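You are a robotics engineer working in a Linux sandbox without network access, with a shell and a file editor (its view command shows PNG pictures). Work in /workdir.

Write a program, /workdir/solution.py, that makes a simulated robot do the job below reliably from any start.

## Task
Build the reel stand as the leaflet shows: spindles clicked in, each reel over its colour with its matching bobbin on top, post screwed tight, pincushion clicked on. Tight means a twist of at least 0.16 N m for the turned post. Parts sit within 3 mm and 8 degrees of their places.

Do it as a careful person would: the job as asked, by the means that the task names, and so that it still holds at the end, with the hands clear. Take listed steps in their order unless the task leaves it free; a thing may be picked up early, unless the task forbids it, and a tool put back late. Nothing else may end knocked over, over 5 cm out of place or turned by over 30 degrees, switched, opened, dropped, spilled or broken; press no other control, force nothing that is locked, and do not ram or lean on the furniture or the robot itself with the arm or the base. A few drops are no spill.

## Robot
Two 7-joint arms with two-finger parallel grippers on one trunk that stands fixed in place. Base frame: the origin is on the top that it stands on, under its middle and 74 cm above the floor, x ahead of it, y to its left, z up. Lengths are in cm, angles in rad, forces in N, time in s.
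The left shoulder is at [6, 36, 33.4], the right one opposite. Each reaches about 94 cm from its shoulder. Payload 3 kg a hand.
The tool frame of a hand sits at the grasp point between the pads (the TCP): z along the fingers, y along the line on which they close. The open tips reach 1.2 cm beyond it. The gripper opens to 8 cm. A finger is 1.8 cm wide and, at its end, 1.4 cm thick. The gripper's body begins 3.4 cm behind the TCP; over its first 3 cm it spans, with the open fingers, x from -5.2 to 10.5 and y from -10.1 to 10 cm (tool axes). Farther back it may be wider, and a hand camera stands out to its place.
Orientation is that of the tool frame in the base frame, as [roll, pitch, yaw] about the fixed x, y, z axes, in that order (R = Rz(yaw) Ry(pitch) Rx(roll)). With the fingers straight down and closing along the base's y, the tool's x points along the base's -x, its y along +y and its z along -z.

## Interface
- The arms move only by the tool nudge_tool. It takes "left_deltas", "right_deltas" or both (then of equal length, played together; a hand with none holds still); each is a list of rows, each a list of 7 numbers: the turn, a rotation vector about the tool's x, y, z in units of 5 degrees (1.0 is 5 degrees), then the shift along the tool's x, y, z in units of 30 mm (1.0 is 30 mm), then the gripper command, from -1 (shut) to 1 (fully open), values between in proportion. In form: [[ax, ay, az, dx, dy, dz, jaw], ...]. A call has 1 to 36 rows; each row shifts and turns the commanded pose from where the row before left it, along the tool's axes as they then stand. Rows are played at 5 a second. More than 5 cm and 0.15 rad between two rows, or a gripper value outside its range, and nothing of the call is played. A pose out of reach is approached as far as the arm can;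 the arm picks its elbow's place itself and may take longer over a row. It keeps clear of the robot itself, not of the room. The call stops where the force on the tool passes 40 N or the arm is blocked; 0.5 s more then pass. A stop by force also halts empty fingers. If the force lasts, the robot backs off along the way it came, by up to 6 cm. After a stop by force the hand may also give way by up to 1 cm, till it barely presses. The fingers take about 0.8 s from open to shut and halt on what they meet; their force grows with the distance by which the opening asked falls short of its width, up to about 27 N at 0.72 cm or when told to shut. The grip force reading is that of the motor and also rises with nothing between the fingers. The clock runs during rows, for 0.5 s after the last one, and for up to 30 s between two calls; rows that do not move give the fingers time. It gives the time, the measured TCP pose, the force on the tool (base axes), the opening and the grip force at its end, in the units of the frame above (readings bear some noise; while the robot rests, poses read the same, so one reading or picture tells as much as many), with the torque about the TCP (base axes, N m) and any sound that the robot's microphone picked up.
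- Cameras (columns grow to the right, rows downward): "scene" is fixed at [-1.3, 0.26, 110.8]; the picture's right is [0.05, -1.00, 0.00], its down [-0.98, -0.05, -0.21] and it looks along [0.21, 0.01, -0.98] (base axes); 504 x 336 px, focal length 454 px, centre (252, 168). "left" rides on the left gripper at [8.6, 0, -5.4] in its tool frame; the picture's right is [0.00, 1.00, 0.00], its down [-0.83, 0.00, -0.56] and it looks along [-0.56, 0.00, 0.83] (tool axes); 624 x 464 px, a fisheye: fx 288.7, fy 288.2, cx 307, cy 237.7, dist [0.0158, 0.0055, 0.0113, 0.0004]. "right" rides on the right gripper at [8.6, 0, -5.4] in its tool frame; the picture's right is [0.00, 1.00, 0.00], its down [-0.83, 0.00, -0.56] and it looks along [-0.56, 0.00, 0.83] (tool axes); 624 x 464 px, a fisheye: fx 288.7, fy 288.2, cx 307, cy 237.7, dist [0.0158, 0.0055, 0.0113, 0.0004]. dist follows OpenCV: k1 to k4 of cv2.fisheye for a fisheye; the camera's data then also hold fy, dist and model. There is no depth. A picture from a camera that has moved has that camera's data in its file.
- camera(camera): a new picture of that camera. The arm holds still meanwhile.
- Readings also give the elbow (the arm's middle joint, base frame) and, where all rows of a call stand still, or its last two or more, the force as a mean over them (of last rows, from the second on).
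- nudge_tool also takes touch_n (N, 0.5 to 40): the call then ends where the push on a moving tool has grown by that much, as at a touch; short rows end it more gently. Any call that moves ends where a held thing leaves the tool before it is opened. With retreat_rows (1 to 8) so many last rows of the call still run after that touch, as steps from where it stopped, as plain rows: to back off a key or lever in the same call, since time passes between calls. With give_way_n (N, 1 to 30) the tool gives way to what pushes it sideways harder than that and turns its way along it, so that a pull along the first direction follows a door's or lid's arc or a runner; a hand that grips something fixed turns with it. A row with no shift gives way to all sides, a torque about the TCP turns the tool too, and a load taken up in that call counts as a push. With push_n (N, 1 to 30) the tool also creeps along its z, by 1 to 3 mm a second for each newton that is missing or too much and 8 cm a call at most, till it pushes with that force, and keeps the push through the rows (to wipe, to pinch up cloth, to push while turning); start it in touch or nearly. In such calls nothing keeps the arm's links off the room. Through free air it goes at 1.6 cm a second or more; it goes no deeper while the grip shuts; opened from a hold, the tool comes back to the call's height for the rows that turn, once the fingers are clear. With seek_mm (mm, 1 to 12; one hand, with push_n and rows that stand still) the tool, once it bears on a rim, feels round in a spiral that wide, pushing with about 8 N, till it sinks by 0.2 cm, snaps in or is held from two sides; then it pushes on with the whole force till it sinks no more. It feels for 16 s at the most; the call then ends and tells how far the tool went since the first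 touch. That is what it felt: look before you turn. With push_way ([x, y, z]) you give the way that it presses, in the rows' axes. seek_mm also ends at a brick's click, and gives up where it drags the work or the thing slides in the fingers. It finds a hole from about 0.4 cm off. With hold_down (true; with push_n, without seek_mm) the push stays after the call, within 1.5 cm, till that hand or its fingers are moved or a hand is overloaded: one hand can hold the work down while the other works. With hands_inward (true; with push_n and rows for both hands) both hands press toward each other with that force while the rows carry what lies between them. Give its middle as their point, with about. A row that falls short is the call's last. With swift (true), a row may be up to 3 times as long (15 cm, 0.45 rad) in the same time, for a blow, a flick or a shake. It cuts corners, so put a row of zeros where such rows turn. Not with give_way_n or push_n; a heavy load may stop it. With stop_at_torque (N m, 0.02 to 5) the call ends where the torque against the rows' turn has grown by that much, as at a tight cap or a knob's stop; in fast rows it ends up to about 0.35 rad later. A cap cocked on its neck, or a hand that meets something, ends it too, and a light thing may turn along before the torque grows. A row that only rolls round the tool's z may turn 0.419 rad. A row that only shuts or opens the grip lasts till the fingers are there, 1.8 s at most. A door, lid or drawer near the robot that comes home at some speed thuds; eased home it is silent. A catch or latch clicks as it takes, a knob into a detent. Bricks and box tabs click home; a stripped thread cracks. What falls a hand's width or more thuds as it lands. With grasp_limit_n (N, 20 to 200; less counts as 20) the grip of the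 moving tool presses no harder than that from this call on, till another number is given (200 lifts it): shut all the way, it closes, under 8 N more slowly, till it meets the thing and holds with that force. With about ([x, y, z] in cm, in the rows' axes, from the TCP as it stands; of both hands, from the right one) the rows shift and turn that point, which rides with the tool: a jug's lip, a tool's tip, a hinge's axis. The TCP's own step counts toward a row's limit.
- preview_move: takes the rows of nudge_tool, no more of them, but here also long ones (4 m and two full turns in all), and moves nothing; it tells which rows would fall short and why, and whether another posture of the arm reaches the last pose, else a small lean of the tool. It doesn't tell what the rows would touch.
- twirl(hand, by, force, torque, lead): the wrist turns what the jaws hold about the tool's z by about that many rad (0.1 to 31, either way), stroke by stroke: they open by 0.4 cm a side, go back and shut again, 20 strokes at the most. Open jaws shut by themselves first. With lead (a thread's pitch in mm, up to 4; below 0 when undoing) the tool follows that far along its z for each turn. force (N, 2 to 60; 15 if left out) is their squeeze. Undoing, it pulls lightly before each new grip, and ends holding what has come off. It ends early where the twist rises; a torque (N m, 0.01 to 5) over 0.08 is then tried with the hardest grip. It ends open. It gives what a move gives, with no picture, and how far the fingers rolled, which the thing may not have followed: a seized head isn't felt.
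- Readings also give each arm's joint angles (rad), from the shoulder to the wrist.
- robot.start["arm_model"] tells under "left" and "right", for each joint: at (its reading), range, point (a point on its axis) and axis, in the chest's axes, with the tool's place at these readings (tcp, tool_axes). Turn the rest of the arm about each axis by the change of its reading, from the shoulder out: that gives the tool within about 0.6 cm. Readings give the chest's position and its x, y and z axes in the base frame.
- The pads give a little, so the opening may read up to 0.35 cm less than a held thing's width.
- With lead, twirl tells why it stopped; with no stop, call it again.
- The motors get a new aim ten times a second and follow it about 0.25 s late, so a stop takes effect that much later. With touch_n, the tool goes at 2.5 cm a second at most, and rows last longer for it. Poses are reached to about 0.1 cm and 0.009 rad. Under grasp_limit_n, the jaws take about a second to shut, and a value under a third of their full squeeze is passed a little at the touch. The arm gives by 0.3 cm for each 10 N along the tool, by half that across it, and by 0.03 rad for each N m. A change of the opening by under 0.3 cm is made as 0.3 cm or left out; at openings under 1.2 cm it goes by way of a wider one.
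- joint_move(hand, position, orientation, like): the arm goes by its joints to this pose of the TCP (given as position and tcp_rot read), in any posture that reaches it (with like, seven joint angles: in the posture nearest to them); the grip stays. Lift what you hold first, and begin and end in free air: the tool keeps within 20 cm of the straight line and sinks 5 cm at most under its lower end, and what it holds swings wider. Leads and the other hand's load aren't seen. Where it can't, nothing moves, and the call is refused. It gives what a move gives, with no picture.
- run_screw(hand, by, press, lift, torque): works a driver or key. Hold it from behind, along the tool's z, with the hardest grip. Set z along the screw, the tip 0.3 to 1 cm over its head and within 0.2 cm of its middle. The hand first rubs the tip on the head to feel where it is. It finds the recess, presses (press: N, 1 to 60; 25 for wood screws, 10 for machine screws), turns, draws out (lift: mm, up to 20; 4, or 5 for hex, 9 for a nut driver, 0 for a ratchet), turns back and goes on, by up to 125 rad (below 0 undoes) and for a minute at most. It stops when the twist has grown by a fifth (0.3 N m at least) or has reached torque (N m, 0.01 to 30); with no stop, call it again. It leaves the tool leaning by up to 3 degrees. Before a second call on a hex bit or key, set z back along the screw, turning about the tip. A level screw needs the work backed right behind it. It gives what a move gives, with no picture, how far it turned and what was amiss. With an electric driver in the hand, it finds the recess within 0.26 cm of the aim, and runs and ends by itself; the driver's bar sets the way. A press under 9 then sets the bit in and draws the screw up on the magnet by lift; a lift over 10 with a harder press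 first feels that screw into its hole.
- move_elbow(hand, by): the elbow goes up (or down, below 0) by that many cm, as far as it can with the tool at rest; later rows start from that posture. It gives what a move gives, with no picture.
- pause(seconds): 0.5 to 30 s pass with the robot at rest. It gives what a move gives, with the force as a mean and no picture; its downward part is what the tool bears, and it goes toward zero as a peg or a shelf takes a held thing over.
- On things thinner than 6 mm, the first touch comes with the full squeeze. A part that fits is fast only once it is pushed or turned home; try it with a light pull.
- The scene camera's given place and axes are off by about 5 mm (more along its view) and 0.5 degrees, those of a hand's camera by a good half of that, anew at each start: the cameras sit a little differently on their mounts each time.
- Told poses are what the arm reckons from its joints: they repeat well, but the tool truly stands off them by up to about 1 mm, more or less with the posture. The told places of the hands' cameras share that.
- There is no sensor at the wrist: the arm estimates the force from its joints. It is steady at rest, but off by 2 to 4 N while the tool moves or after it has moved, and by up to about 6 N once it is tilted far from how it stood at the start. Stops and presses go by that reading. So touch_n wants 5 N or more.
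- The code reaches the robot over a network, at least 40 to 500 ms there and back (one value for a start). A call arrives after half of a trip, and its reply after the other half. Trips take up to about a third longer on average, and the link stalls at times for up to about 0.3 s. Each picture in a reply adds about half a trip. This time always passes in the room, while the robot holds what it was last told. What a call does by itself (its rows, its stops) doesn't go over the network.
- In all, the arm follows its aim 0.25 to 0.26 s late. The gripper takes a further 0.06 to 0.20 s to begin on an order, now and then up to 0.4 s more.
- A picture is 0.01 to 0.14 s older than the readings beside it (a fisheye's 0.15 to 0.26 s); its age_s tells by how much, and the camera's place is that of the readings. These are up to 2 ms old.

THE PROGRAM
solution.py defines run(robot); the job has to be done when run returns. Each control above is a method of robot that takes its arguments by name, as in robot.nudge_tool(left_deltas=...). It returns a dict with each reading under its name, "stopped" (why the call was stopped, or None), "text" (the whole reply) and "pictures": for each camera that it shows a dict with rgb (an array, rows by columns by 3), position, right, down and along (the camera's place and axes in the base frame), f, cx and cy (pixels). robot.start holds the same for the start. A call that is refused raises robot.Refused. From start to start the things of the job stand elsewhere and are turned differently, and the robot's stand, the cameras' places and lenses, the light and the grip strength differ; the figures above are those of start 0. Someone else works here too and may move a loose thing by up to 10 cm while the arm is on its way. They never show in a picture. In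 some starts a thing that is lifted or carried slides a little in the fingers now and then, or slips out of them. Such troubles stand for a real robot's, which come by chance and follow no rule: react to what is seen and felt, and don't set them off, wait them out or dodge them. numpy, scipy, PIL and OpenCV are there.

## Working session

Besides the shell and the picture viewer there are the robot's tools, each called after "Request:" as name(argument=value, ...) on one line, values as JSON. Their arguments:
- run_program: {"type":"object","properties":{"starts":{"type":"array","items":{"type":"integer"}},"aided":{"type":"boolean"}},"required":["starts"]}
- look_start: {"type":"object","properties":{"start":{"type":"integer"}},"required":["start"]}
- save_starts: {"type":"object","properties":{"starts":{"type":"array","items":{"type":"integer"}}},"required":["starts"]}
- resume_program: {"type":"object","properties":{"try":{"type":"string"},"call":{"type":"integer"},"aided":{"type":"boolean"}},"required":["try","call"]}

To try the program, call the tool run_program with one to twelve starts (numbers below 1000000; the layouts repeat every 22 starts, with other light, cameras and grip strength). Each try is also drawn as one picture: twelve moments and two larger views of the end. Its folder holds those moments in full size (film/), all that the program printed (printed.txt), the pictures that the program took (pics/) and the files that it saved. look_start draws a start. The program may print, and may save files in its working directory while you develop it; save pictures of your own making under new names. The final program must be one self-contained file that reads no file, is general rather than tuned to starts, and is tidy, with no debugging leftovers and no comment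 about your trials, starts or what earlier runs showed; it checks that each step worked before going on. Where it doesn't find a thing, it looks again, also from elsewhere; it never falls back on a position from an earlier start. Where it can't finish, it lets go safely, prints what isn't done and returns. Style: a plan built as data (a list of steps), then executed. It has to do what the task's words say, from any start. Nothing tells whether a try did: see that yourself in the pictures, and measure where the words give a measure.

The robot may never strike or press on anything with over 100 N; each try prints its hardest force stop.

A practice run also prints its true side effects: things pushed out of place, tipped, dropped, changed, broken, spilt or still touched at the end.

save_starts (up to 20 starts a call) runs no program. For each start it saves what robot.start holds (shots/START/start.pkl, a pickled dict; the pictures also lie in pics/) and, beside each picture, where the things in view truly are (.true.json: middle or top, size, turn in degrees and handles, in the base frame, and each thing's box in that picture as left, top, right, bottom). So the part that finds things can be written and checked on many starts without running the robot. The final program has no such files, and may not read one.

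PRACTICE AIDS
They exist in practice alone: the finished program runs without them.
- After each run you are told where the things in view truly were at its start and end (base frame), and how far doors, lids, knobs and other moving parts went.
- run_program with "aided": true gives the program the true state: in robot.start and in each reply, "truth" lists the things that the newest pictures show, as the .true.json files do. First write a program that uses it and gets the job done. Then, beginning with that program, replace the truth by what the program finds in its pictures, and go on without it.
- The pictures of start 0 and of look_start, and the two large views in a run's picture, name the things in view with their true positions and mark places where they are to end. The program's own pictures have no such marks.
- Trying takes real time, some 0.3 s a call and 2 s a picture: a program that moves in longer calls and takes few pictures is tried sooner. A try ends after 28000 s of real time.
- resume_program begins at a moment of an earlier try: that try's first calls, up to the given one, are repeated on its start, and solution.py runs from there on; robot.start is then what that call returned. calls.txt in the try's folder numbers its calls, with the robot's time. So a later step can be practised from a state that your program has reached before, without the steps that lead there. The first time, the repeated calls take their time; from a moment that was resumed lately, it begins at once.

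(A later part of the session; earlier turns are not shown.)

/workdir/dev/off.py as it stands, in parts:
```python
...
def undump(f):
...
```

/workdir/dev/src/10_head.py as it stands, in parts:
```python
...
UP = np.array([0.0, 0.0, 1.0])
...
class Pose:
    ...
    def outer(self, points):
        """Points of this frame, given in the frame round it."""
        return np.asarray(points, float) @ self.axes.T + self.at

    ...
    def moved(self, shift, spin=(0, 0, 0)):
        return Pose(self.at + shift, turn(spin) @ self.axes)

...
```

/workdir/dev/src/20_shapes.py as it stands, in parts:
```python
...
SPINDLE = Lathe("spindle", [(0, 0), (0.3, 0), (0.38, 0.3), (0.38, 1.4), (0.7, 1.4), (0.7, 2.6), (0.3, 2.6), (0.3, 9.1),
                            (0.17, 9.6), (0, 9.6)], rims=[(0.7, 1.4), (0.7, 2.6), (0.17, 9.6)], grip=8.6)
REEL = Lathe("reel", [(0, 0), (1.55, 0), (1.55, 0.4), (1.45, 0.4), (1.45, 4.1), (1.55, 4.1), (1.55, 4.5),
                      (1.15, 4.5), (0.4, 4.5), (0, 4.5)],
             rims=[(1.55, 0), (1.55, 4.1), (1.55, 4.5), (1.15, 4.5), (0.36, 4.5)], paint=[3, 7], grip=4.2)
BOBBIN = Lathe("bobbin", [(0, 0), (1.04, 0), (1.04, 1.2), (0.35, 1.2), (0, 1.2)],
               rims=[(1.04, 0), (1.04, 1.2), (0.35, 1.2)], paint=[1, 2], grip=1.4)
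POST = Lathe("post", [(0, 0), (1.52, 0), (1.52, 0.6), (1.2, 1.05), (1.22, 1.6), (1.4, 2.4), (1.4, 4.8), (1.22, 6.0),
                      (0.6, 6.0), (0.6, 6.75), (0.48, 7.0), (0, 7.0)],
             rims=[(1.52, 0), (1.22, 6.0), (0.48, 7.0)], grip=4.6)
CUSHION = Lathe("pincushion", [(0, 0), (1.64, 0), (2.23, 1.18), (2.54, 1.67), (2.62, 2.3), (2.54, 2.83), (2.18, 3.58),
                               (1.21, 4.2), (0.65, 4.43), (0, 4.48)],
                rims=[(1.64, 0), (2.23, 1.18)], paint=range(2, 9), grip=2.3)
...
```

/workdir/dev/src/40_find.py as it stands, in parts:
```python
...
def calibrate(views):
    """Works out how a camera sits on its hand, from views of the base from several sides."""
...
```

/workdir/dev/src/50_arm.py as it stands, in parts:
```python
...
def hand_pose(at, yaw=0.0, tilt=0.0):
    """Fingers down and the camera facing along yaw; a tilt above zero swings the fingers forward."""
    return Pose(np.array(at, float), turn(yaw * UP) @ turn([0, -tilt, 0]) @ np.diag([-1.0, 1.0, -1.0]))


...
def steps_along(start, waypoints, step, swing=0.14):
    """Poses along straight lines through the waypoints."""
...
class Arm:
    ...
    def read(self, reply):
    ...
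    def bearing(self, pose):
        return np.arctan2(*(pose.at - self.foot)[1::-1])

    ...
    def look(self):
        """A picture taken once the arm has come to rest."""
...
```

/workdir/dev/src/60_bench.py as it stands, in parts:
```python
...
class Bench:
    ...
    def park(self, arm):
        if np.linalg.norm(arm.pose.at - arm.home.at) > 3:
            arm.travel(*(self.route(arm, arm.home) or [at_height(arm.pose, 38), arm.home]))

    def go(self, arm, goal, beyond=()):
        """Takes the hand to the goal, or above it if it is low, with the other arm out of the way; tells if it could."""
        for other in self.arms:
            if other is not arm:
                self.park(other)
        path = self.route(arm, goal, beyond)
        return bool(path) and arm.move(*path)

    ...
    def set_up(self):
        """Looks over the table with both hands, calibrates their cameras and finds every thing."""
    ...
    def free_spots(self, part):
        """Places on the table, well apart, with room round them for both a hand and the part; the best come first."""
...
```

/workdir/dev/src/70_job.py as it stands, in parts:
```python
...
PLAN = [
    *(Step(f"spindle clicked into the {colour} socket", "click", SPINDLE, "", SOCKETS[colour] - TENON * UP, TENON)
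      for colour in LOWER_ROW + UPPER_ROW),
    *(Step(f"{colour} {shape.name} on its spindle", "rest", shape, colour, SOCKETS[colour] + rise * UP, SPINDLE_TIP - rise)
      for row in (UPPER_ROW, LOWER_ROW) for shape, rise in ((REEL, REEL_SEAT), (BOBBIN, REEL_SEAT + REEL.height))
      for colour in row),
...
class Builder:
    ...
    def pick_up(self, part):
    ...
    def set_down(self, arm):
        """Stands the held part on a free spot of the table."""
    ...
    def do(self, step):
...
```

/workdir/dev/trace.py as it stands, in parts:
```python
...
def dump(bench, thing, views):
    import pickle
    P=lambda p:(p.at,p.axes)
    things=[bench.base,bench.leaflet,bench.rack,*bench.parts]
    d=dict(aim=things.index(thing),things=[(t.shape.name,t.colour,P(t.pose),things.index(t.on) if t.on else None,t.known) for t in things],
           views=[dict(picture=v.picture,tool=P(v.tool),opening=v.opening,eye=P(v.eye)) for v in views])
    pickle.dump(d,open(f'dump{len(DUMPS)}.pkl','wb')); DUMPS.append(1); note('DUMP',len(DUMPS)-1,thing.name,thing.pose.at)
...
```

```bash
cd /workdir && cat dev/src/50_arm.py dev/src/60_bench.py
```

```text
# ---------------------------------------------------------------- arms

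def hand_pose(at, yaw=0.0, tilt=0.0):
    """Fingers down and the camera facing along yaw; a tilt above zero swings the fingers forward."""
    return Pose(np.array(at, float), turn(yaw * UP) @ turn([0, -tilt, 0]) @ np.diag([-1.0, 1.0, -1.0]))


def yaw_of(pose):
    return np.arctan2(-pose.axes[0, 1], pose.axes[1, 1])


def wrapped(angle):
    return (angle + np.pi) % (2 * np.pi) - np.pi


def spin_between(first, second):
    """The rotation vector, in the first pose's axes, that turns it into the second."""
    return Rotation.from_matrix(first.axes.T @ second.axes).as_rotvec()


def at_height(pose, height):
    return Pose(np.array([*pose.at[:2], height]), pose.axes)


def steps_along(start, waypoints, step, swing=0.14):
    """Poses along straight lines through the waypoints."""
    poses = []
    for end in waypoints:
        spin, shift = spin_between(start, end), end.at - start.at
        count = int(np.ceil(max(np.linalg.norm(shift) / step, np.linalg.norm(spin) / swing, 1e-6)))
        poses += [Pose(start.at + shift * k / count, start.axes @ turn(spin * k / count)) for k in range(1, count + 1)]
        start = end
    return poses


class Arm:
    """One arm with its gripper and camera. Every move is reckoned from the pose last measured."""

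    def __init__(self, robot, side):
        self.robot, self.side = robot, side
        self.sign = 1 if side == "left" else -1
        self.foot = np.array([*robot.start["arm_model"][side]["point"][0][:2], 0.0])
        self.home = hand_pose([40, 52 * self.sign, 42])
        self.mount = np.zeros(6)
        self.load, self.hold, self.heard = None, None, ""
        self.read(robot.start)
        self.asked = self.opening

    def read(self, reply):
        self.reply = reply
        self.pose = Pose(np.array(reply[f"{self.side}_position"], float),
                         Rotation.from_euler("xyz", reply[f"{self.side}_tcp_rot"]).as_matrix())
        self.opening = reply[f"{self.side}_gripper_width"]
        self.force = np.array(reply[f"{self.side}_contact_force"], float)
        self.heard += str(reply.get("heard", ""))
        self.torque = np.array(reply[f"{self.side}_wrist_torque"], float)
        if self.load:
            self.load.pose = self.pose * self.hold

    def bearing(self, pose):
        return np.arctan2(*(pose.at - self.foot)[1::-1])

    def twist(self, pose):
        """How far the last joint stands from the middle of its range at that pose."""
        return wrapped(yaw_of(pose) - self.bearing(pose) + self.sign * np.pi / 4)

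    def strain(self, hand):
        """A guess at how hard a pose is: 0 is easy, and over 1 is too near the robot itself or out of reach."""
        outline, wrist, other = hand.outer(HAND_OUTLINE), hand.outer([0, 0, -23]), self.foot * [1, -1, 1]

        def apart(points, foot):
            return np.linalg.norm((points - foot)[..., :2], axis=-1).min()

        shares = (abs(self.twist(hand)) / 2.75, 10.2 / min(apart(outline, self.foot), apart(outline, other)),
                  3.5 / apart(outline, 0), 19 / apart(wrist, other), 27 / apart(wrist, self.foot), apart(wrist, self.foot) / 80)
        return (max(*shares, 0.7) - 0.7) / 0.3

    def sweep(self, start, end):
        """Waypoints from one pose to another that turn the wrist the way its range allows."""
        swing = self.twist(end) - self.twist(start) + wrapped(self.bearing(end) - self.bearing(start))
        rest = spin_between(start.moved(0, swing * UP), end)
        return [Pose(start.at + share * (end.at - start.at), turn(share * swing * UP) @ start.axes @ turn(share * rest))
                for share in np.linspace(0, 1, int(abs(swing)) + 2)[1:]]

    def rows(self, poses):
        jaw = float(np.clip(self.asked / 4 - 1, -1, 1))
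        return [[*map(float, np.degrees(spin_between(last, pose)) / 5), *map(float, last.inner(pose.at) / 3), jaw]
                for last, pose in zip([self.pose] + poses, poses)]

    def reaches(self, waypoints):
        for coarse in itertools.count(1):
            poses = steps_along(self.pose, waypoints, 4.0 * coarse, 0.14 * coarse)
            if len(poses) <= 36:
                return "fall short" not in self.robot.preview_move(**{f"{self.side}_deltas": self.rows(poses)})["text"]

    def move(self, *waypoints, step=4.0, swing=0.14, **options):
        """Goes through the waypoints; tells whether it got to the last one with nothing stopping it."""
        poses = steps_along(self.pose, waypoints, step, swing)
        rows = self.rows(poses)
        for first in range(0, len(rows), 36):
            self.read(self.robot.nudge_tool(**{f"{self.side}_deltas": rows[first:first + 36]}, **options))
            trace(self, poses[min(first + 35, len(poses) - 1)], options)
            if self.reply["stopped"]:
                break
        arrived = not self.reply["stopped"] and np.linalg.norm(self.pose.at - waypoints[-1].at) < 1.0
        if self.load:
            self.check_grip()
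        return arrived

    def travel(self, *waypoints, **options):
        """A move through free air, which has to arrive."""
        if not self.move(*waypoints, **options):
            raise Trouble(f"the {self.side} arm did not get where it was sent")

    def jaws(self, opening):
        self.asked = opening
        self.move(self.pose)

    def grip(self, part):
        """Shuts the fingers on the part, which centres it between them."""
        self.jaws(0.0)
        hold = self.pose.inverse() * part.pose
        middle = hold.outer([0, 0, part.shape.grip])
        self.load, self.hold = part, Pose(hold.at - middle * [0, 1, 0], hold.axes)
        part.on, part.known = None, True
        self.check_grip()

    def check_grip(self):
        if self.opening < 0.5 * self.load.shape.width:
            part, self.load = self.load, None
            part.known = False
            raise Trouble(f"the {part.name} is not in the fingers")

    def look(self):
        """A picture taken once the arm has come to rest."""
        self.read(self.robot.pause(seconds=0.5))
        if self.load:
            self.check_grip()
        view = View(self.robot.camera(camera=self.side)["pictures"][self.side], self.pose, self.opening)
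        view.correct(self.mount)
        return view


# ---------------------------------------------------------------- the table and what is on it

SKYLINE = 14.5
SURE = 0.52
# Rounds of places to look from, as the left hand's x, y, z and yaw; the right hand takes their mirror images.
LOOKOUTS = [[(26, 27, 26, 0.0), (26, 8, 26, 0.0)],
            [(36, 30, 27, -1.2), (32, -14, 27, -1.6)],
            [(38, 22, 29, -2.6), (24, -4, 22, -2.9)]]


def clearance(hand, opening, cloud):
    """How near the hand comes to any point of the cloud."""
    points = hand.inner(cloud[np.linalg.norm(cloud - hand.outer([0, 0, -12]), axis=1) < 22])
    gaps = [np.maximum(np.maximum(low - points, points - high), 0) for low, high in HAND_BOXES + finger_boxes(opening)]
    return float(np.sqrt(min((gap ** 2).sum(axis=1).min(initial=100.0) for gap in gaps)))


def headroom(hand, opening):
    """How far the hand's lowest corner is above the table."""
    return hand.outer(corners(HAND_BOXES + finger_boxes(opening)))[:, 2].min()


class Bench:
    """Knows where the things are, keeps that up to date, and moves the arms among them."""

    def __init__(self, robot):
        self.arms = [Arm(robot, "left"), Arm(robot, "right")]
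        self.base, self.leaflet, self.rack = Thing(BASE), Thing(LEAFLET), Thing(RACK)
        self.parts = [Thing(CUSHION, "red"), *(Thing(shape, colour) for shape in (REEL, BOBBIN) for colour in SOCKETS),
                      *(Thing(SPINDLE, pose=standing(*slot), on=self.rack) for slot in RACK_SLOTS), Thing(POST)]

    def things(self, *without):
        return [thing for thing in [self.base, self.leaflet, self.rack, *self.parts]
                if (thing.on or thing).known and thing not in without]

    def loose(self):
        """The parts that lie on the bare table."""
        return [part for part in self.parts if not part.on and all(arm.load is not part for arm in self.arms)]

    def cloud(self, *without):
        return np.vstack([thing.pose.outer(thing.shape.cloud) for thing in self.things(*without)] + [np.zeros((0, 3))])

    def group(self, thing):
        """A thing with the parts that sit on it."""
        return [thing] + [part for part in self.parts if part.on is thing]

    def put(self, thing, pose):
        """Notes where a thing is, together with what sits on it."""
        change = pose * thing.pose.inverse()
        for member in self.group(thing):
            member.pose = change * member.pose
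        thing.known = True

    def route(self, arm, goal, beyond=()):
        """Waypoints up and across to above the goal, if these, the goal and the poses beyond are within reach."""
        hanging = arm.pose.at[2] - arm.load.pose.outer(arm.load.shape.cloud)[:, 2].min() if arm.load else 1.2
        cloud = self.cloud(arm.load)
        for rise, via in itertools.product((0, 7), ([], [(30, 0)], [(38, 24 * arm.sign)])):
            height = SKYLINE + hanging + rise
            start, end = (at_height(pose, max(height, pose.at[2])) for pose in (arm.pose, goal))
            stops = [start] + [Pose(np.array([x, y, pose.at[2]]), pose.axes) for x, y in via for pose in (start, end)]
            path = [start] + [pose for pair in zip(stops, stops[1:] + [end]) for pose in arm.sweep(*pair)]
            if (min(clearance(pose, arm.asked, cloud) for pose in steps_along(start, path[1:], 4.0, 0.4)) > 1.0
                    and arm.reaches(path + [goal, *beyond])):
                return path
        return None

    def park(self, arm):
        if np.linalg.norm(arm.pose.at - arm.home.at) > 3:
            arm.travel(*(self.route(arm, arm.home) or [at_height(arm.pose, 38), arm.home]))

    def go(self, arm, goal, beyond=()):
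        """Takes the hand to the goal, or above it if it is low, with the other arm out of the way; tells if it could."""
        for other in self.arms:
            if other is not arm:
                self.park(other)
        path = self.route(arm, goal, beyond)
        return bool(path) and arm.move(*path)

    def survey(self, lookouts, arms):
        return [arm.look() for arm in arms for x, y, z, yaw in lookouts
                if self.go(arm, hand_pose([x, y * arm.sign, z], yaw * arm.sign, -0.25))]

    def look_round(self, place):
        """Views of a place from three sides, by the arm that gets there more easily."""
        arm = min(self.arms, key=lambda arm: abs(np.linalg.norm(place[:2] - arm.foot[:2]) - 48))
        arm.asked = arm.asked if arm.load else 8.0
        neutral = arm.bearing(Pose(place)) - arm.sign * np.pi / 4
        return [arm.look() for twist in (-2.0, 0.0, 2.0)
                if self.go(arm, hand_pose([*place[:2], 21], neutral + twist, -0.2))]

    def find(self, thing, views, within=None):
        """Looks for a thing in these views and notes its pose; tells whether it was found."""
        others = self.things(*self.group(thing))
        if thing is self.base:
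            pose, sureness = find_base(views)
        elif thing is self.leaflet:
            pose, sureness = find_leaflet(views, others)
        elif thing is self.rack:
            pose, sureness = find_rack(views, [thing.pose.inner(part.pose.at) for part in self.group(thing)[1:]], others)
        else:
            pose, sureness = find_part(views, thing, others, within)
        note('find', thing.name, len(views), within, pose.at.round(2), (pose.at - thing.pose.at).round(2), round(sureness, 2))
        if sureness > SURE:
            self.put(thing, pose)
        return sureness > SURE

    def search(self, thing, views, arms=None):
        """Looks for a thing in these views, and adds new ones from more and more sides till it is found."""
        if views and self.find(thing, views):
            return
        if not views and thing in self.parts:
            views += self.look_round(thing.pose.at)
            dump(self, thing, views)
            if views and self.find(thing, views):
                return
        for lookouts in LOOKOUTS[bool(views):]:
            new = self.survey(lookouts, arms or self.arms)
            views += new
            if new and (self.find(thing, views) or self.find(thing, new)):
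                return
        raise Trouble(f"the {thing.name} is nowhere to be seen")

    def set_up(self):
        """Looks over the table with both hands, calibrates their cameras and finds every thing."""
        for arm in self.arms:
            arm.travel(at_height(arm.pose, 38), arm.home)
        views = []
        for arm in self.arms:
            own = []
            for thing in (self.base, self.leaflet):
                self.search(thing, own, [arm])
            middle = self.base.pose.outer(SOCKETS["yellow"] * np.array([1, 0, 0]))
            near = [arm.look() for yaw, z in ((0.9, 17), (0, 16), (-0.9, 17), (-1.8, 17), (-2.7, 20))
                    if self.go(arm, hand_pose(middle + z * UP, yaw * arm.sign))]
            arm.mount, miss = calibrate(own + near, self.base)
            note('mount', arm.mount, miss, len(near))
            views += own
        for thing in [self.base, self.leaflet, *self.loose()[:-1], self.rack, self.parts[-1]]:
            self.search(thing, views)

    def confirm(self, thing, view):
        """Corrects a thing's pose from a close view; tells whether it is about where it was."""
        if thing in self.parts:
            return self.find(thing, [view], 2.0)
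        group = self.group(thing)
        copies = [replace(member) for member in group]
        quality = fit([view], copies, self.things(*group), LEVEL if thing is self.base else FLAT)
        note('refit', thing.name, (copies[0].pose.at - thing.pose.at).round(2), round(quality, 2))
        if quality > SURE:
            self.put(thing, copies[0].pose)
        return quality > SURE

    def check(self, thing, view):
        """Makes sure that the thing which the hand is aimed at has stayed where it was."""
        before = thing.pose
        if not self.confirm(thing, view):
            thing.known = self.find(thing, [view], 12.0)
            raise Trouble(f"the {thing.name} is not where it was")
        if np.linalg.norm(thing.pose.at - before.at) > 1.0:
            raise Trouble(f"the {thing.name} has shifted")

    def refresh(self, view, aim):
        """Follows up the loose parts near the hand that the view doesn't show where they were."""
        for part in self.loose():
            if part is not aim and np.linalg.norm((part.pose.at - view.tool.at)[:2]) < 20:
                if rate([view], part, part.pose.at[None], part.pose.axes, self.things(part))[0] < 0.3:
                    self.find(part, [view], 11.0)

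    def approach(self, arm, hover, hand, aim, beyond=()):
        """Brings the hand down to `hover` on its way to `hand`, having looked from above; tells if it could."""
        if not self.go(arm, hover, [hand, *beyond]):
            return False
        view = arm.look()
        if aim:
            self.check(aim, view)
        self.refresh(view, aim)
        if min(clearance(pose, arm.asked, self.cloud(arm.load)) for pose in steps_along(arm.pose, [hover], 1.5)) < 0.15:
            raise Trouble("something has come into the hand's way")
        return arm.move(hover, touch_n=12)

    def free_spots(self, part):
        """Places on the table, well apart, with room round them for both a hand and the part; the best come first."""
        spots = table_grid(2.0, (14, 46), (-34, 35))
        room = cKDTree(self.cloud(part)[:, :2]).query(spots[:, :2])[0]
        inner = np.min([np.linalg.norm(spots - arm.foot, axis=1) for arm in self.arms], axis=0)
        merit = np.minimum(room, 7.0) - 0.06 * np.linalg.norm(spots - part.pose.at * [1, 1, 0], axis=1)
        good = (room > part.shape.radius + 2.0) & (inner > 21) & (np.linalg.norm(spots, axis=1) > 18)
        chosen = []
        for spot in spots[good][np.argsort(-merit[good])]:
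            if all(np.linalg.norm(spot - other) > 4 for other in chosen):
                chosen.append(spot)
        return chosen
```

```bash
cd /workdir && cat dev/src/70_job.py; cat dev/off.py dev/resume.py dev/exp.sh dev/sheet.py
```

```text
# ---------------------------------------------------------------- the job

@dataclass(frozen=True, eq=False)
class Step:
    """What is done with one part: where its foot ends on the base, and how far above that it meets its mate."""
    label: str
    action: str
    shape: Lathe
    colour: str
    seat: np.ndarray
    entry: float = 0.0


UPPER_ROW, LOWER_ROW = ("green", "yellow", "red"), ("pink", "purple", "blue")
REEL_SEAT, SPINDLE_TIP, THREAD = COLLAR_TOP - TENON, SPINDLE.height - TENON, 0.35
PLAN = [
    *(Step(f"spindle clicked into the {colour} socket", "click", SPINDLE, "", SOCKETS[colour] - TENON * UP, TENON)
      for colour in LOWER_ROW + UPPER_ROW),
    *(Step(f"{colour} {shape.name} on its spindle", "rest", shape, colour, SOCKETS[colour] + rise * UP, SPINDLE_TIP - rise)
      for row in (UPPER_ROW, LOWER_ROW) for shape, rise in ((REEL, REEL_SEAT), (BOBBIN, REEL_SEAT + REEL.height))
      for colour in row),
    Step("post set on the stud", "rest", POST, "", STUD + THREAD * UP, 1.05),
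    Step("post screwed tight", "screw", POST, "", np.array(STUD)),
    Step("pincushion clicked onto the post", "click", CUSHION, "red", STUD + SHOULDER * UP, 1.0),
]
TRIES = 8

# Ways to take a standing part, plainest first: the hand's lean, and how far the part stands ahead of
# and beside the TCP. The leaning ones reach parts that stand close to an arm's foot.
TAKES = [(0, 0, 0), (0.3, 0, 0), (0.45, 0.3, 0), (0.55, 0.6, 0), (-0.4, 0, 0), (-0.7, 0, 0),
         (0.55, 0.6, 2.2), (0.55, 0.6, -2.2)]
# Where a part is tried, along the tool's x and y, when it keeps landing on the rim of its mate.
PROBES = [(0, 0), (0, 0), (0.15, 0), (-0.15, 0), (0, 0.13), (0, -0.13), (0.3, 0), (-0.3, 0)]


class Builder:
    def __init__(self, robot):
        self.bench = Bench(robot)

    def options(self, arm, pose, hold, opening, cloud):
        """Hand poses that have the part at that pose, with any turn about its axis; roomy and easy ones first."""
        found = []
        for spin in np.arange(0, 2 * np.pi, np.pi / 24):
            hand = pose * Pose(np.zeros(3), turn(spin * UP)) * hold.inverse()
            strain = arm.strain(hand)
            if strain < 1.05 and headroom(hand, opening) > -0.2:
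                room = min(clearance(hand.moved(lift * UP), opening, cloud) for lift in (0, 2))
                if room > 0.3:
                    found.append((min(room, 1.2) - 0.6 * strain - 0.05 * abs(arm.twist(hand)), hand))
        return [hand for _, hand in sorted(found, key=lambda option: -option[0])]

    def hover_over(self, part):
        """Brings an open hand over the part; gives the arm and its pose for the grip, in the part's frame."""
        bench, shape = self.bench, part.shape
        for lean, ahead, beside in TAKES:
            height = max(shape.grip - (0.7 if lean and shape is REEL else 0), 1.35 + 0.6 * abs(lean))
            hold = hand_pose([-ahead, -beside, height], 0, lean).inverse()
            opening = min(shape.width + 1.7 + 2 * abs(beside), 8.0)
            for arm in sorted(bench.arms, key=lambda arm: arm.sign * part.pose.at[1]):
                for hand in self.options(arm, part.pose, hold, opening, bench.cloud(part))[:5]:
                    arm.asked, take = opening, part.pose.inverse() * hand
                    if bench.approach(arm, at_height(hand, part.top + 2.6), hand, part.on or part,
                                      [at_height(hand, SKYLINE + height + 0.3)]):
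                        note('take', part.name, arm.side, (lean, ahead, beside), round(yaw_of(hand), 2), 'room', round(clearance(hand, opening, bench.cloud(part)), 2), 'strain', round(arm.strain(hand), 2))
                        return arm, take
        raise Trouble(f"no hand can get at the {part.name}")

    def pick_up(self, part):
        bench = self.bench
        arm, take = self.hover_over(part)
        view = arm.look()
        bench.check(part.on or part, view)
        bench.refresh(view, part)
        hand = part.pose * take
        if clearance(hand, arm.asked, bench.cloud(part)) < 0.15:
            raise Trouble(f"there is no room for the fingers at the {part.name}")
        arm.travel(at_height(hand, arm.pose.at[2] - 0.6), step=1.0)
        if not arm.move(hand, step=0.6, touch_n=8):
            raise Trouble(f"the hand met something on its way to the {part.name}")
        arm.grip(part)
        arm.travel(arm.pose.moved(2.5 * UP), step=0.8)
        return arm

    def carry(self, arm, pose, above, aim=None):
        """Brings the held part to that height above the pose; tells whether there was a way."""
        bench, opening = self.bench, arm.load.shape.width + 1.1
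        mates = [part for part in bench.parts if np.linalg.norm((part.pose.at - pose.at)[:2]) < 1]
        return any(bench.approach(arm, hand.moved(above * UP), hand, aim)
                   for hand in self.options(arm, pose, arm.hold, opening, bench.cloud(arm.load, *mates))[:6])

    def check_hold(self, arm, view, least=0.25):
        """Finds how the part sits between the fingers, and notes it if it has slid by `least` or more."""
        part, frame = arm.load, arm.pose

        def refine(thing):
            return fit([view], [thing], [], (0.3, 0.2, 0.3, 0.01, 0.05, 1e-4), frame=frame)

        seen = replace(part)
        quality = refine(seen)
        note('held', arm.hold.at, (frame.inverse() * seen.pose).at - arm.hold.at, (frame.inverse() * seen.pose).axis, round(quality, 2))
        if quality < 0.75:
            shifts = np.array([(x, 0, z) for x in np.arange(-1.2, 1.3, 0.1) for z in np.arange(-1.5, 1.6, 0.1)])
            swung = [frame * Pose(np.zeros(3), turn([0, pitch, 0])) * arm.hold for pitch in np.arange(-0.5, 0.51, 0.04)]
            guesses = [(pose.axes, pose.at + shifts @ frame.axes.T) for pose in swung]
            pose, _ = best_fit([view], part, guesses, [], refine, 8)
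            seen = max(seen, replace(part, pose=pose), key=refine)
            quality = refine(seen)
            note('SLID', (frame.inverse() * seen.pose).at - arm.hold.at, (frame.inverse() * seen.pose).axis, round(quality, 2))
        slide = np.linalg.norm(seen.pose.outer(part.shape.cloud) - part.pose.outer(part.shape.cloud), axis=1).max()
        if quality > SURE and slide > least:
            part.pose, arm.hold = seen.pose, frame.inverse() * seen.pose

    def seating(self, arm, foot):
        """The hand's pose nearest to its present one at which the held part stands upright with its foot there."""
        part = arm.load.pose
        return Pose(foot, turn(np.cross(part.axis, UP)) @ part.axes) * arm.hold.inverse()

    def insert(self, arm, carrier, seat, entry, short):
        """Slips the held part into or over its mate on the base or the rack, till it is `short` above its seat."""
        if not self.carry(arm, carrier.pose * Pose(seat), entry + 1.5, carrier):
            raise Trouble("the hand has no way to that place")
        for count, probe in enumerate(PROBES):
            view = arm.look()
            self.bench.check(carrier, view)
            self.check_hold(arm, view, 0.0 if count else 0.25)
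            seated = self.seating(arm, carrier.pose.outer(seat) + arm.pose.axes[:, :2] @ probe * [1, 1, 0])
            arm.heard = ""
            if (arm.move(seated.moved((entry + 0.9) * UP), seated.moved((entry + 0.3) * UP), step=0.5, touch_n=8)
                    and arm.move(seated.moved((entry - 0.5) * UP), step=0.15, touch_n=7)):
                arm.move(seated.moved(short * UP), step=0.4, touch_n=7)
            note('engaged at', (arm.pose.at - seated.at).round(2), probe)
            if (arm.pose.at - seated.at)[2] < short + 0.4:
                return
            arm.travel(at_height(arm.pose, seated.at[2] + entry + 1.3), step=0.6)
        raise Trouble(f"the {arm.load.name} did not slip into place")

    def let_go(self, arm):
        part, arm.load = arm.load, None
        arm.jaws(min(arm.opening + 1.2, 8.0))
        arm.travel(at_height(arm.pose, max(part.top + 3.0, arm.pose.at[2] + 3.0)), step=1.2)

    def set_down(self, arm):
        """Stands the held part on a free spot of the table."""
        part = arm.load
        spot = next((spot for spot in self.bench.free_spots(part) if self.carry(arm, Pose(spot), 1.8)), None)
        if spot is None:
            raise Trouble(f"there is no free spot for the {part.name}")
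        self.check_hold(arm, arm.look())
        hand = self.seating(arm, spot)
        if arm.move(hand.moved(0.6 * UP), step=0.5, touch_n=8):
            arm.move(hand, step=0.15, touch_n=6)
        self.let_go(arm)
        part.pose = Pose(spot)

    def fetch(self, step):
        """Gives an arm that holds the step's part with the fingers straight down."""
        bench = self.bench
        spare = [part for part in bench.parts
                 if part.shape is step.shape and part.colour == step.colour and part.on is not bench.base]
        part = min(spare, key=lambda part: bool(part.on))
        for thing in (bench.base, part.on or part):
            if not thing.known:
                bench.search(thing, [])
        for _ in range(3):
            arm = next((arm for arm in bench.arms if arm.load), None) or self.pick_up(part)
            if arm.hold.axis[2] < -0.98 or part.shape is SPINDLE:
                return arm
            self.set_down(arm)
        raise Trouble(f"the {part.name} can't be taken upright")

    def verify(self, arm, part, step):
        """Makes sure from a picture, or from one of two more, that the part sits at the step's place."""
        bench = self.bench
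        part.pose, part.on = bench.base.pose * Pose(step.seat), bench.base
        for swing in (0, 0.7, -0.7):
            if swing and not bench.go(arm, hand_pose(part.middle, yaw_of(arm.pose) + swing).moved(12 * UP)):
                continue
            view = arm.look()
            bench.confirm(bench.base, view)
            seen = replace(part)
            quality = fit([view], [seen], bench.things(part), (0.1, 0.1, 3, 1e-4, 1e-4, 1e-4))
            note('DONE', step.label, (seen.pose.at - part.pose.at).round(2), round(quality, 2))
            if quality > 0.45 and np.linalg.norm(seen.pose.at - part.pose.at) < 0.3:
                return True
        return False

    def leave(self, arm, step):
        """Lets go of the part at its place and checks that it stays there."""
        part = arm.load
        self.let_go(arm)
        if not self.verify(arm, part, step):
            part.on, part.known = None, False
            raise Trouble(f"the {part.name} is not at its place")

    def rest(self, step):
        arm = self.fetch(step)
        self.insert(arm, self.bench.base, step.seat, step.entry, 0.1)
        self.leave(arm, step)

    def click(self, step):
        """Presses the part home, a little harder each time, till it is heard to snap in."""
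        arm = self.fetch(step)
        self.insert(arm, self.bench.base, step.seat, step.entry, 0.4)
        for _ in range(24):
            if "snap" in arm.heard:
                return self.leave(arm, step)
            if arm.force[2] < 36:
                arm.move(arm.pose.moved(-0.12 * UP))
        raise Trouble(f"the {arm.load.name} did not click")

    def strokes(self, post, opening):
        """For each arm, the widest turn about the post that keeps clear of the rest; the wider comes first."""
        cloud, found = self.bench.cloud(post), []
        at = self.bench.base.pose.outer(STUD + 5.5 * UP)
        for arm in self.bench.arms:
            neutral = arm.bearing(Pose(at)) - arm.sign * np.pi / 4
            hands = [hand_pose(at, neutral + twist) for twist in np.arange(2.7, -2.7, -0.05)]
            runs = [list(run) for free, run in itertools.groupby(
                hands, lambda hand: arm.strain(hand) < 1.0 and clearance(hand, opening, cloud) > 0.6) if free]
            if runs:
                run = max(runs, key=len)
                spare = max(len(run) - 37, 0) // 2
                found.append((len(run), arm, run[spare], run[-1 - spare]))
        return [stroke[1:] for stroke in sorted(found, key=lambda stroke: -stroke[0]) if stroke[0] > 16]

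    def screw(self, step):
        """Turns the post stroke by stroke, till it has twice stood against the twist."""
        bench, opening = self.bench, POST.width + 1.2
        post = next(part for part in bench.parts if part.shape is POST)
        if not bench.base.known:
            bench.search(bench.base, [])
        for arm, first, last in self.strokes(post, opening):
            arm.asked, planned = opening, bench.base.pose
            if bench.approach(arm, at_height(first, post.top + 2.6), first, bench.base, arm.sweep(first, last)):
                break
        else:
            raise Trouble("no hand has room to turn the post")
        bench.check(bench.base, arm.look())
        first, last = (bench.base.pose * planned.inverse() * hand for hand in (first, last))
        note('stroke', arm.side, yaw_of(first), yaw_of(last))
        arm.travel(at_height(first, arm.pose.at[2] - 0.6), first, step=0.6, touch_n=8)
        stops = 0
        for _ in range(int(40 / np.linalg.norm(spin_between(first, last)))):
            arm.jaws(0.0)
            gripped = arm.opening > 0.8 * POST.width
            if gripped:
                arm.move(last, swing=0.055, stop_at_torque=0.3 + 0.04 * stops)
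                stops = stops + 1 if "torque" in str(arm.reply["stopped"]) else 0
            arm.jaws(opening)
            if stops == 2 or not gripped:
                break
            arm.travel(first)
        arm.travel(at_height(arm.pose, post.top + 3.0), step=1.2)
        if not self.verify(arm, post, step) or stops < 2:
            raise Trouble("the post did not get tight")

    def do(self, step):
        for _ in range(TRIES):
            try:
                return getattr(self, step.action)(step)
            except Trouble as trouble:
                print(f"{step.label}: {trouble}")
                note('TROUBLE', step.label, trouble)
        raise Trouble("giving up")


def run(robot):
    builder = Builder(robot)
    try:
        builder.bench.set_up()
        for step in PLAN:
            builder.do(step)
    except Trouble as trouble:
        print(trouble)
        [arm.look() for arm in builder.bench.arms]
        return
    for arm in builder.bench.arms:
        builder.bench.park(arm)
"""offline helpers: load saved pictures as Views"""
import glob,json,os,sys,time,pickle
import numpy as np, cv2
sys.path.insert(0,'/workdir/dev')
np.set_printoptions(precision=3,suppress=True,linewidth=200)
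for _f in sorted(glob.glob("/workdir/dev/src/*.py")): exec(compile(open(_f).read(),_f,'exec'))
from cam import hcat,vcat,ticks
CAM=Pose(np.array([8.6,0,-5.4]),np.array([[0,1,0],[-0.8268,0,-0.5625],[-0.5625,0,0.8268]]).T)
def load(f,opening=8.0):
    d=json.load(open(f[:-4]+'.json')); d['rgb']=cv2.imread(f)[:,:,::-1].copy()
    told=Pose(np.array(d['position']),np.array([d['right'],d['down'],d['along']]).T)
    v=View(d,told*CAM.inverse(),opening); v.file=f; return v
def views(s,side): return [load(f) for f in sorted(glob.glob(f'/workdir/data/s{s}/*{side}.png'))[1:]]
def truth(s):
    T={}
    for c in ['scene','left','right']:
        for t in json.load(open(f'/workdir/shots/{s%22}/pics/000_{c}.true.json'))['things']: T[(t['name'],tuple(t['centre']))]=t
    return list(T.values())
def true_base(s):
    b=[t for t in truth(s) if t['name']=='stepped base'][0]; return standing(*b['centre'][:2],0,np.radians(b['yaw']))
def draw(v,sets,k=2,crop=None,pad=25):
    im=cv2.resize(np.clip(v.rgb,0,255).astype(np.uint8)[:,:,::-1],None,fx=k,fy=k,interpolation=cv2.INTER_CUBIC); al=[]
    for P,c in sets:
        uv=v.project(P) if np.shape(P)[-1]==3 else P; al.append(uv)
        for p in uv: cv2.circle(im,tuple(np.round((p+.5)*k-.5).astype(int)),0 if k<3 else 1,c,-1 if k>=3 else 2)
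    if crop:
        al=np.vstack(al); lo=np.maximum((al.min(0)-pad)*k,0).astype(int); hi=((al.max(0)+pad)*k).astype(int); im=im[lo[1]:hi[1],lo[0]:hi[0]]
    return im[::-1,::-1].copy()
def plane(v,o,u,w,ur,vr,res):
    a=np.arange(ur[0],ur[1],res); b=np.arange(vr[1],vr[0],-res)
    P=np.asarray(o,float)+a[None,:,None]*np.asarray(u,float)+b[:,None,None]*np.asarray(w,float)
    return np.clip(v.sample(v.project(P)),0,255).astype(np.uint8)[:,:,::-1].copy()
STARTS=[4,9,14,6,19,20,15,1]
import re
def mounts(d):
    return [np.array(m.split(),float) for m in re.findall(r'mount \[(.*?)\]',open(d+'/log.txt').read())]
def pic(d,name,opening=4.0):
    v=load(f'{d}/pics/{name}.png',opening); v.correct(mounts(d)['right' in name]); return v
def outline(v,t):
    p,_=t.shape.outline(t.pose.inner(v.eye.at)); return t.pose.outer(p)
def tile(ims,cols,size=380):
    ims=[cv2.resize(im,None,fx=size/max(im.shape[:2]),fy=size/max(im.shape[:2]),interpolation=cv2.INTER_AREA) for im in ims]
    ims=[cv2.copyMakeBorder(im,0,size-im.shape[0],0,size-im.shape[1],0) for im in ims]
    while len(ims)%cols: ims.append(ims[0]*0)
    return np.vstack([np.hstack(ims[i:i+cols]) for i in range(0,len(ims),cols)])
def undump(f):
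    d=pickle.load(open(f,'rb')); S={s.name:s for s in (BASE,RACK,LEAFLET,SPINDLE,REEL,BOBBIN,POST,CUSHION)}
    things=[Thing(S[n],c,Pose(*p),None,k) for n,c,p,o,k in d['things']]
    for t,(n,c,p,o,k) in zip(things,d['things']): t.on=None if o is None else things[o]
    vs=[]
    for e in d['views']:
        v=View(e['picture'],Pose(*e['tool']),e['opening']); v.eye=Pose(*e['eye']); vs.append(v)
    aim=things[d['aim']]
    return vs,aim,[t for t in things if (t.on or t).known and t is not aim]


def resume(robot, done, mounts, rack=None):
    """dev: state after `done` steps of PLAN"""
    builder = Builder(robot); bench = builder.bench
    for arm, m in zip(bench.arms, mounts): arm.mount = np.array(m)
    for arm in bench.arms: arm.travel(at_height(arm.pose, 38), arm.home)
    views = []
    bench.search(bench.base, views); bench.search(bench.leaflet, views)
    if rack is not None: bench.put(bench.rack, standing(*rack))
    for step in PLAN[:done]:
        part = next(p for p in bench.parts if p.shape is step.shape and p.colour == step.colour and (p.on is not bench.base or step.action == 'screw'))
        part.pose, part.on = bench.base.pose * Pose(step.seat), bench.base
    for part in bench.loose(): bench.search(part, views)
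    return builder


def finish(builder, done):
    try:
        for step in PLAN[done:]:
            builder.do(step)
    except Trouble as trouble:
        print(trouble)
        [arm.look() for arm in builder.bench.arms]
        return
    for arm in builder.bench.arms:
        builder.bench.park(arm)
#!/bin/sh
cd /workdir; cat dev/src/[1-9]*.py dev/trace.py dev/resume.py - > solution.py; python3 -c "import ast;ast.parse(open('solution.py').read())"
import sys,cv2,numpy as np
# sheet.py out cols scale files...
out,cols,sc=sys.argv[1],int(sys.argv[2]),float(sys.argv[3])
ims=[]
for f in sys.argv[4:]:
    im=cv2.imread(f)
    if 'scene' not in f and 'film' not in f: im=im[::-1,::-1]
    im=cv2.resize(im,(int(624*sc),int(464*sc)),interpolation=cv2.INTER_CUBIC if sc>1 else cv2.INTER_AREA)
    cv2.putText(im,f.split('/')[-1][:-4],(3,14),0,0.5,(0,255,255),1)
    ims.append(im)
while len(ims)%cols: ims.append(ims[0]*0)
cv2.imwrite(out,np.vstack([np.hstack(ims[i:i+cols]) for i in range(0,len(ims),cols)]))
```

View /workdir/start0/pics/000_scene.png

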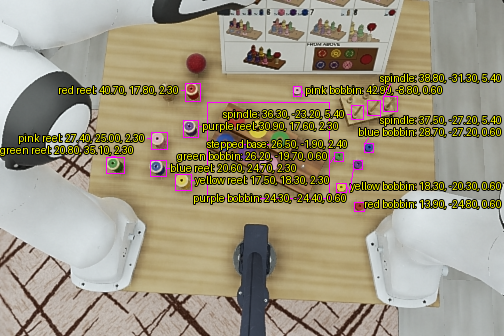

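```bash
cd /workdir && ls data/r027/s45 data/r027/s53 && ls data/r027/s45/pics | tail -20 && grep -v '^   \[' data/r027/s46/log.txt | cut -c1-150 | sed -n '1,60p'; python3 -c "import cv2,scipy,numpy;print(cv2.__version__,scipy.__version__,numpy.__version__)"
```

```text
data/r027/s45:
calls.txt
dump0.pkl
dump1.pkl
dump2.pkl
dump3.pkl
dump4.pkl
dump5.pkl
dump6.pkl
log.txt
pics

data/r027/s53:
calls.txt
dump0.pkl
log.txt
pics
342_left.json
342_left.png
348_right.json
348_right.png
352_right.json
352_right.png
356_right.json
356_right.png
363_left.json
363_left.png
369_right.json
369_right.png
373_right.json
373_right.png
386_left.json
386_left.png
388_left.json
388_left.png
390_right.json
390_right.png
find base 2 None [30.69 -0.52 -0.  ] [30.69 -0.52 -0.  ] 0.8
find leaflet 2 None [42.56  3.28  0.  ] [42.56  3.28  0.  ] 0.93
mount [-0.011 -0.121 -0.318 -0.005  0.001 -0.002] 0.15653516303688284 5
find base 2 None [30.61 -0.61 -0.  ] [-0.08 -0.09  0.  ] 0.8
find leaflet 2 None [42.55  3.98  0.  ] [-0.01  0.7   0.  ] 0.93
mount [-0.069 -0.165 -0.084 -0.008  0.001  0.004] 0.19752016755573032 5
find base 4 None [30.75 -0.61  0.  ] [ 0.15 -0.    0.  ] 0.8
find leaflet 4 None [42.82  3.28 -0.  ] [ 0.26 -0.7  -0.  ] 0.89
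find red pincushion 4 None [35.29 31.44 -0.  ] [35.29 31.44 -0.  ] 0.71
find red reel 4 None [29.14 27.24  0.  ] [29.14 27.24  0.  ] 0.77
find yellow reel 4 None [18.21 16.65  0.  ] [18.21 16.65  0.  ] 0.76
find green reel 4 None [22.38 36.02  0.  ] [22.38 36.02  0.  ] 0.79
find blue reel 4 None [28.79 35.37  0.  ] [28.79 35.37  0.  ] 0.74
find purple reel 4 None [15.8  10.24  0.  ] [15.8  10.24  0.  ] 0.77
find pink reel 4 None [ 9.18 13.73  0.  ] [ 9.18 13.73  0.  ] 0.8
find red bobbin 4 None [  9.59 -19.     0.  ] [  9.59 -19.     0.  ] 0.89
find yellow bobbin 4 None [ 14.53 -23.28   0.  ] [ 14.53 -23.28   0.  ] 0.87
find green bobbin 4 None [ 14.85 -10.81  -0.  ] [ 14.85 -10.81  -0.  ] 0.89
find blue bobbin 4 None [ 29.01 -26.29  -0.  ] [ 29.01 -26.29  -0.  ] 0.86
find purple bobbin 4 None [ 20.82 -21.72  -0.  ] [ 20.82 -21.72  -0.  ] 0.85
find pink bobbin 4 None [ 28.74 -20.81  -0.  ] [ 28.74 -20.81  -0.  ] 0.87
find rack 4 None [ 37.39 -27.22  -0.  ] [ 37.39 -27.22  -0.  ] 0.82
find post 4 None [34.46 21.2   0.  ] [34.46 21.2   0.  ] 0.72
refit rack [ 0.03 -0.01 -0.  ] 0.81
take spindle left (0, 0, 0) -2.06 room 1.32 strain 0.8
refit rack [ 0.02 -0.01 -0.  ] 0.8
refit base [-0.01 -0.05 -0.01] 0.96
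refit base [ 0.    0.01 -0.01] 0.97
held [ 0.041 -0.031  8.57 ] [-0.034 -0.007  0.059] [-0.007  0.003 -1.   ] 0.93
engaged at [-0.05  0.06  0.31] (0, 0)
refit base [0.01 0.02 0.02] 0.94
DONE spindle clicked into the pink socket [-0.01 -0.02 -0.07] 0.82
refit rack [ 0.  0. -0.] 0.86
find blue bobbin 1 11.0 [ 29.22 -26.98  -0.  ] [ 0.2  -0.69  0.  ] 0.35
take spindle left (0, 0, 0) -2.06 room 1.33 strain 0.64
refit rack [-0.02  0.    0.  ] 0.87
find blue bobbin 1 11.0 [ 28.89 -26.9    0.  ] [-0.12 -0.61  0.  ] 0.31
refit base [-0.01 -0.02 -0.01] 0.96
find post 1 11.0 [30.83 14.7   0.  ] [-3.64 -6.5  -0.  ] 0.23
refit base [0.03 0.03 0.03] 0.97
held [-0.019  0.031  8.58 ] [ 0.051 -0.042  0.039] [-0.007  0.001 -1.   ] 0.91
engaged at [-0.04  0.01  0.42] (0, 0)
refit base [-0.01 -0.03  0.01] 0.94
DONE spindle clicked into the purple socket [-0.    0.02  0.02] 0.8
refit rack [ 0.03  0.03 -0.  ] 0.91
take spindle left (0, 0, 0) -2.06 room 1.29 strain 0.47
refit rack [-0.02 -0.    0.  ] 0.91
refit base [-0.03  0.01  0.03] 0.93
find red reel 1 11.0 [29.14 27.24  0.  ] [0. 0. 0.] 0.0
refit base [ 0.02  0.01 -0.02] 0.95
held [-0.036 -0.014  8.61 ] [ 0.035 -0.005  0.055] [-0.005  0.003 -1.   ] 0.89
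engaged at [-0.09 -0.02  0.41] (0, 0)
refit base [-0.    0.01 -0.  ] 0.93
DONE spindle clicked into the blue socket [-0.   -0.03 -0.07] 0.83
refit rack [-0.   -0.02 -0.  ] 0.79
take spindle left (0, 0, 0) -1.93 room 2.38 strain 0.75
refit rack [ 0.01  0.01 -0.  ] 0.77
refit base [-0.01 -0.07 -0.05] 0.95
refit base [-0.02  0.03  0.  ] 0.92
held [-0.011 -0.004  8.59 ] [ 0.007 -0.025  0.087] [-0.004  0.002 -1.   ] 0.96
4.12.0 1.16.1 2.3.5
```

```bash
cd /workdir && cat > tmp/v1.py <<'EOF'
exec(open('dev/off.py').read())
ims=[]
for s in (45,53):
    vs,aim,others=undump(f'data/r027/s{s}/dump0.pkl')
    print(aim.name,aim.pose.at,len(vs))
    for v in vs: ims.append(np.clip(v.rgb,0,255).astype(np.uint8)[::-1,::-1,::-1].copy())
cv2.imwrite('tmp/a.png',np.vstack([np.hstack(ims[:3]),np.hstack(ims[3:6])]))
EOF
python3 tmp/v1.py
```

```text
spindle [ 33.626 -26.479   3.13 ] 3
green bobbin [30.843 -5.404 14.49 ] 3
```

View /workdir/tmp/a.png

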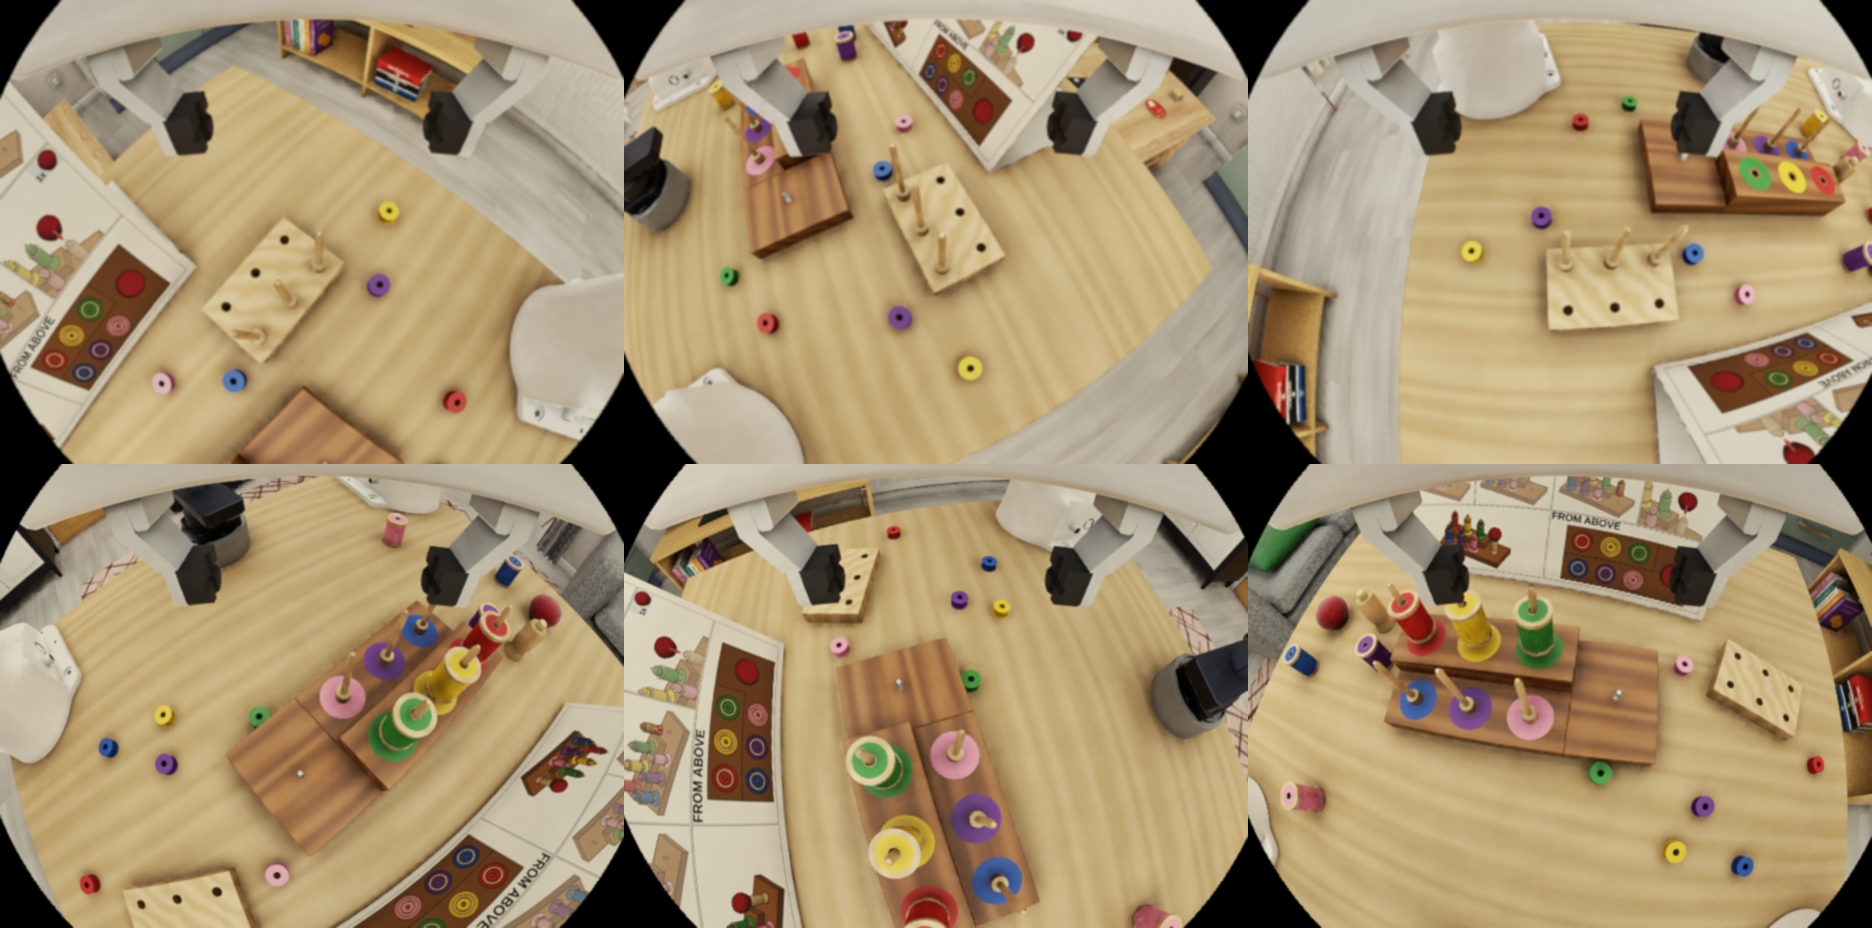

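```bash
cd /workdir && python3 - <<'EOF'
import re
p='dev/src/60_bench.py'; s=open(p).read()
s=s.replace("arm.mount, miss = calibrate(own + near, self.base)","arm.mount, miss = calibrate(own + near)")
open(p,'w').write(s)
EOF
sh dev/exp.sh <<'EOF'


def run(robot):
    b = Builder(robot); bench = b.bench
    bench.set_up()
    rng = np.random.default_rng(int(abs(bench.base.pose.at[0]) * 10))
    def P(shape, colour=''): return next(p for p in bench.parts if p.shape is shape and p.colour == colour and (p.on or p).known and p.on is not bench.base)
    for step in PLAN[:2]: b.do(step)
    B = bench.base.pose
    jobs = [(SPINDLE, '', None), (SPINDLE, '', B.outer([7, 0, 0])), (REEL, 'green', None), (REEL, 'yellow', B.outer([0, 2, 0])), (BOBBIN, 'red', B.outer([8, 3, 0])),
            (BOBBIN, 'yellow', None), (SPINDLE, '', bench.rack.pose.outer([0, 1, 0])), (POST, '', None), (CUSHION, 'red', None), (REEL, 'pink', None)]
    used = []
    for shape, colour, place in jobs:
        try:
            part = P(shape, colour)
            arm = b.pick_up(part)
            if place is None:
                spots = [s for s in bench.free_spots(part) if all(np.linalg.norm(s - u) > 9 for u in used)]
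                place = spots[rng.integers(min(4, len(spots)))]
            used.append(place)
            a = rng.uniform(0, 6.28); d = np.array([np.cos(a), np.sin(a), 0])
            goal = hand_pose(place - 8 * d, arm.bearing(Pose(place)) - arm.sign * 0.8)
            if not bench.go(arm, goal.moved(14 * UP)): print('no way', part.name); b.set_down(arm); continue
            poses = steps_along(arm.pose, [arm.pose.moved(14 * d)], 3.5)
            rows = arm.rows(poses)
            for r in rows[1:]: r[-1] = 1.0
            arm.load = None; arm.asked = 8.0
            arm.read(robot.nudge_tool(**{f'{arm.side}_deltas': rows}))
            part.pose = Pose(place + 12 * UP); part.known = False
            print(part.name, place.round(1), arm.reply['stopped'], arm.reply.get('heard'))
            arm = min(bench.arms, key=lambda arm: abs(np.linalg.norm(place[:2] - arm.foot[:2]) - 48))
            arm.asked = 8.0
            neutral = arm.bearing(Pose(place)) - arm.sign * np.pi / 4
            views = [arm.look() for twist in (-2.3, -0.8, 0.8, 2.3) if bench.go(arm, hand_pose([*place[:2], 20], neutral + twist, -0.2))]
            dump(bench, part, views)
        except Trouble as t:
            print('trouble', t)
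            if any(a.load for a in bench.arms): break
    for arm in bench.arms: bench.park(arm)
EOF
```

```text
(no output)
```

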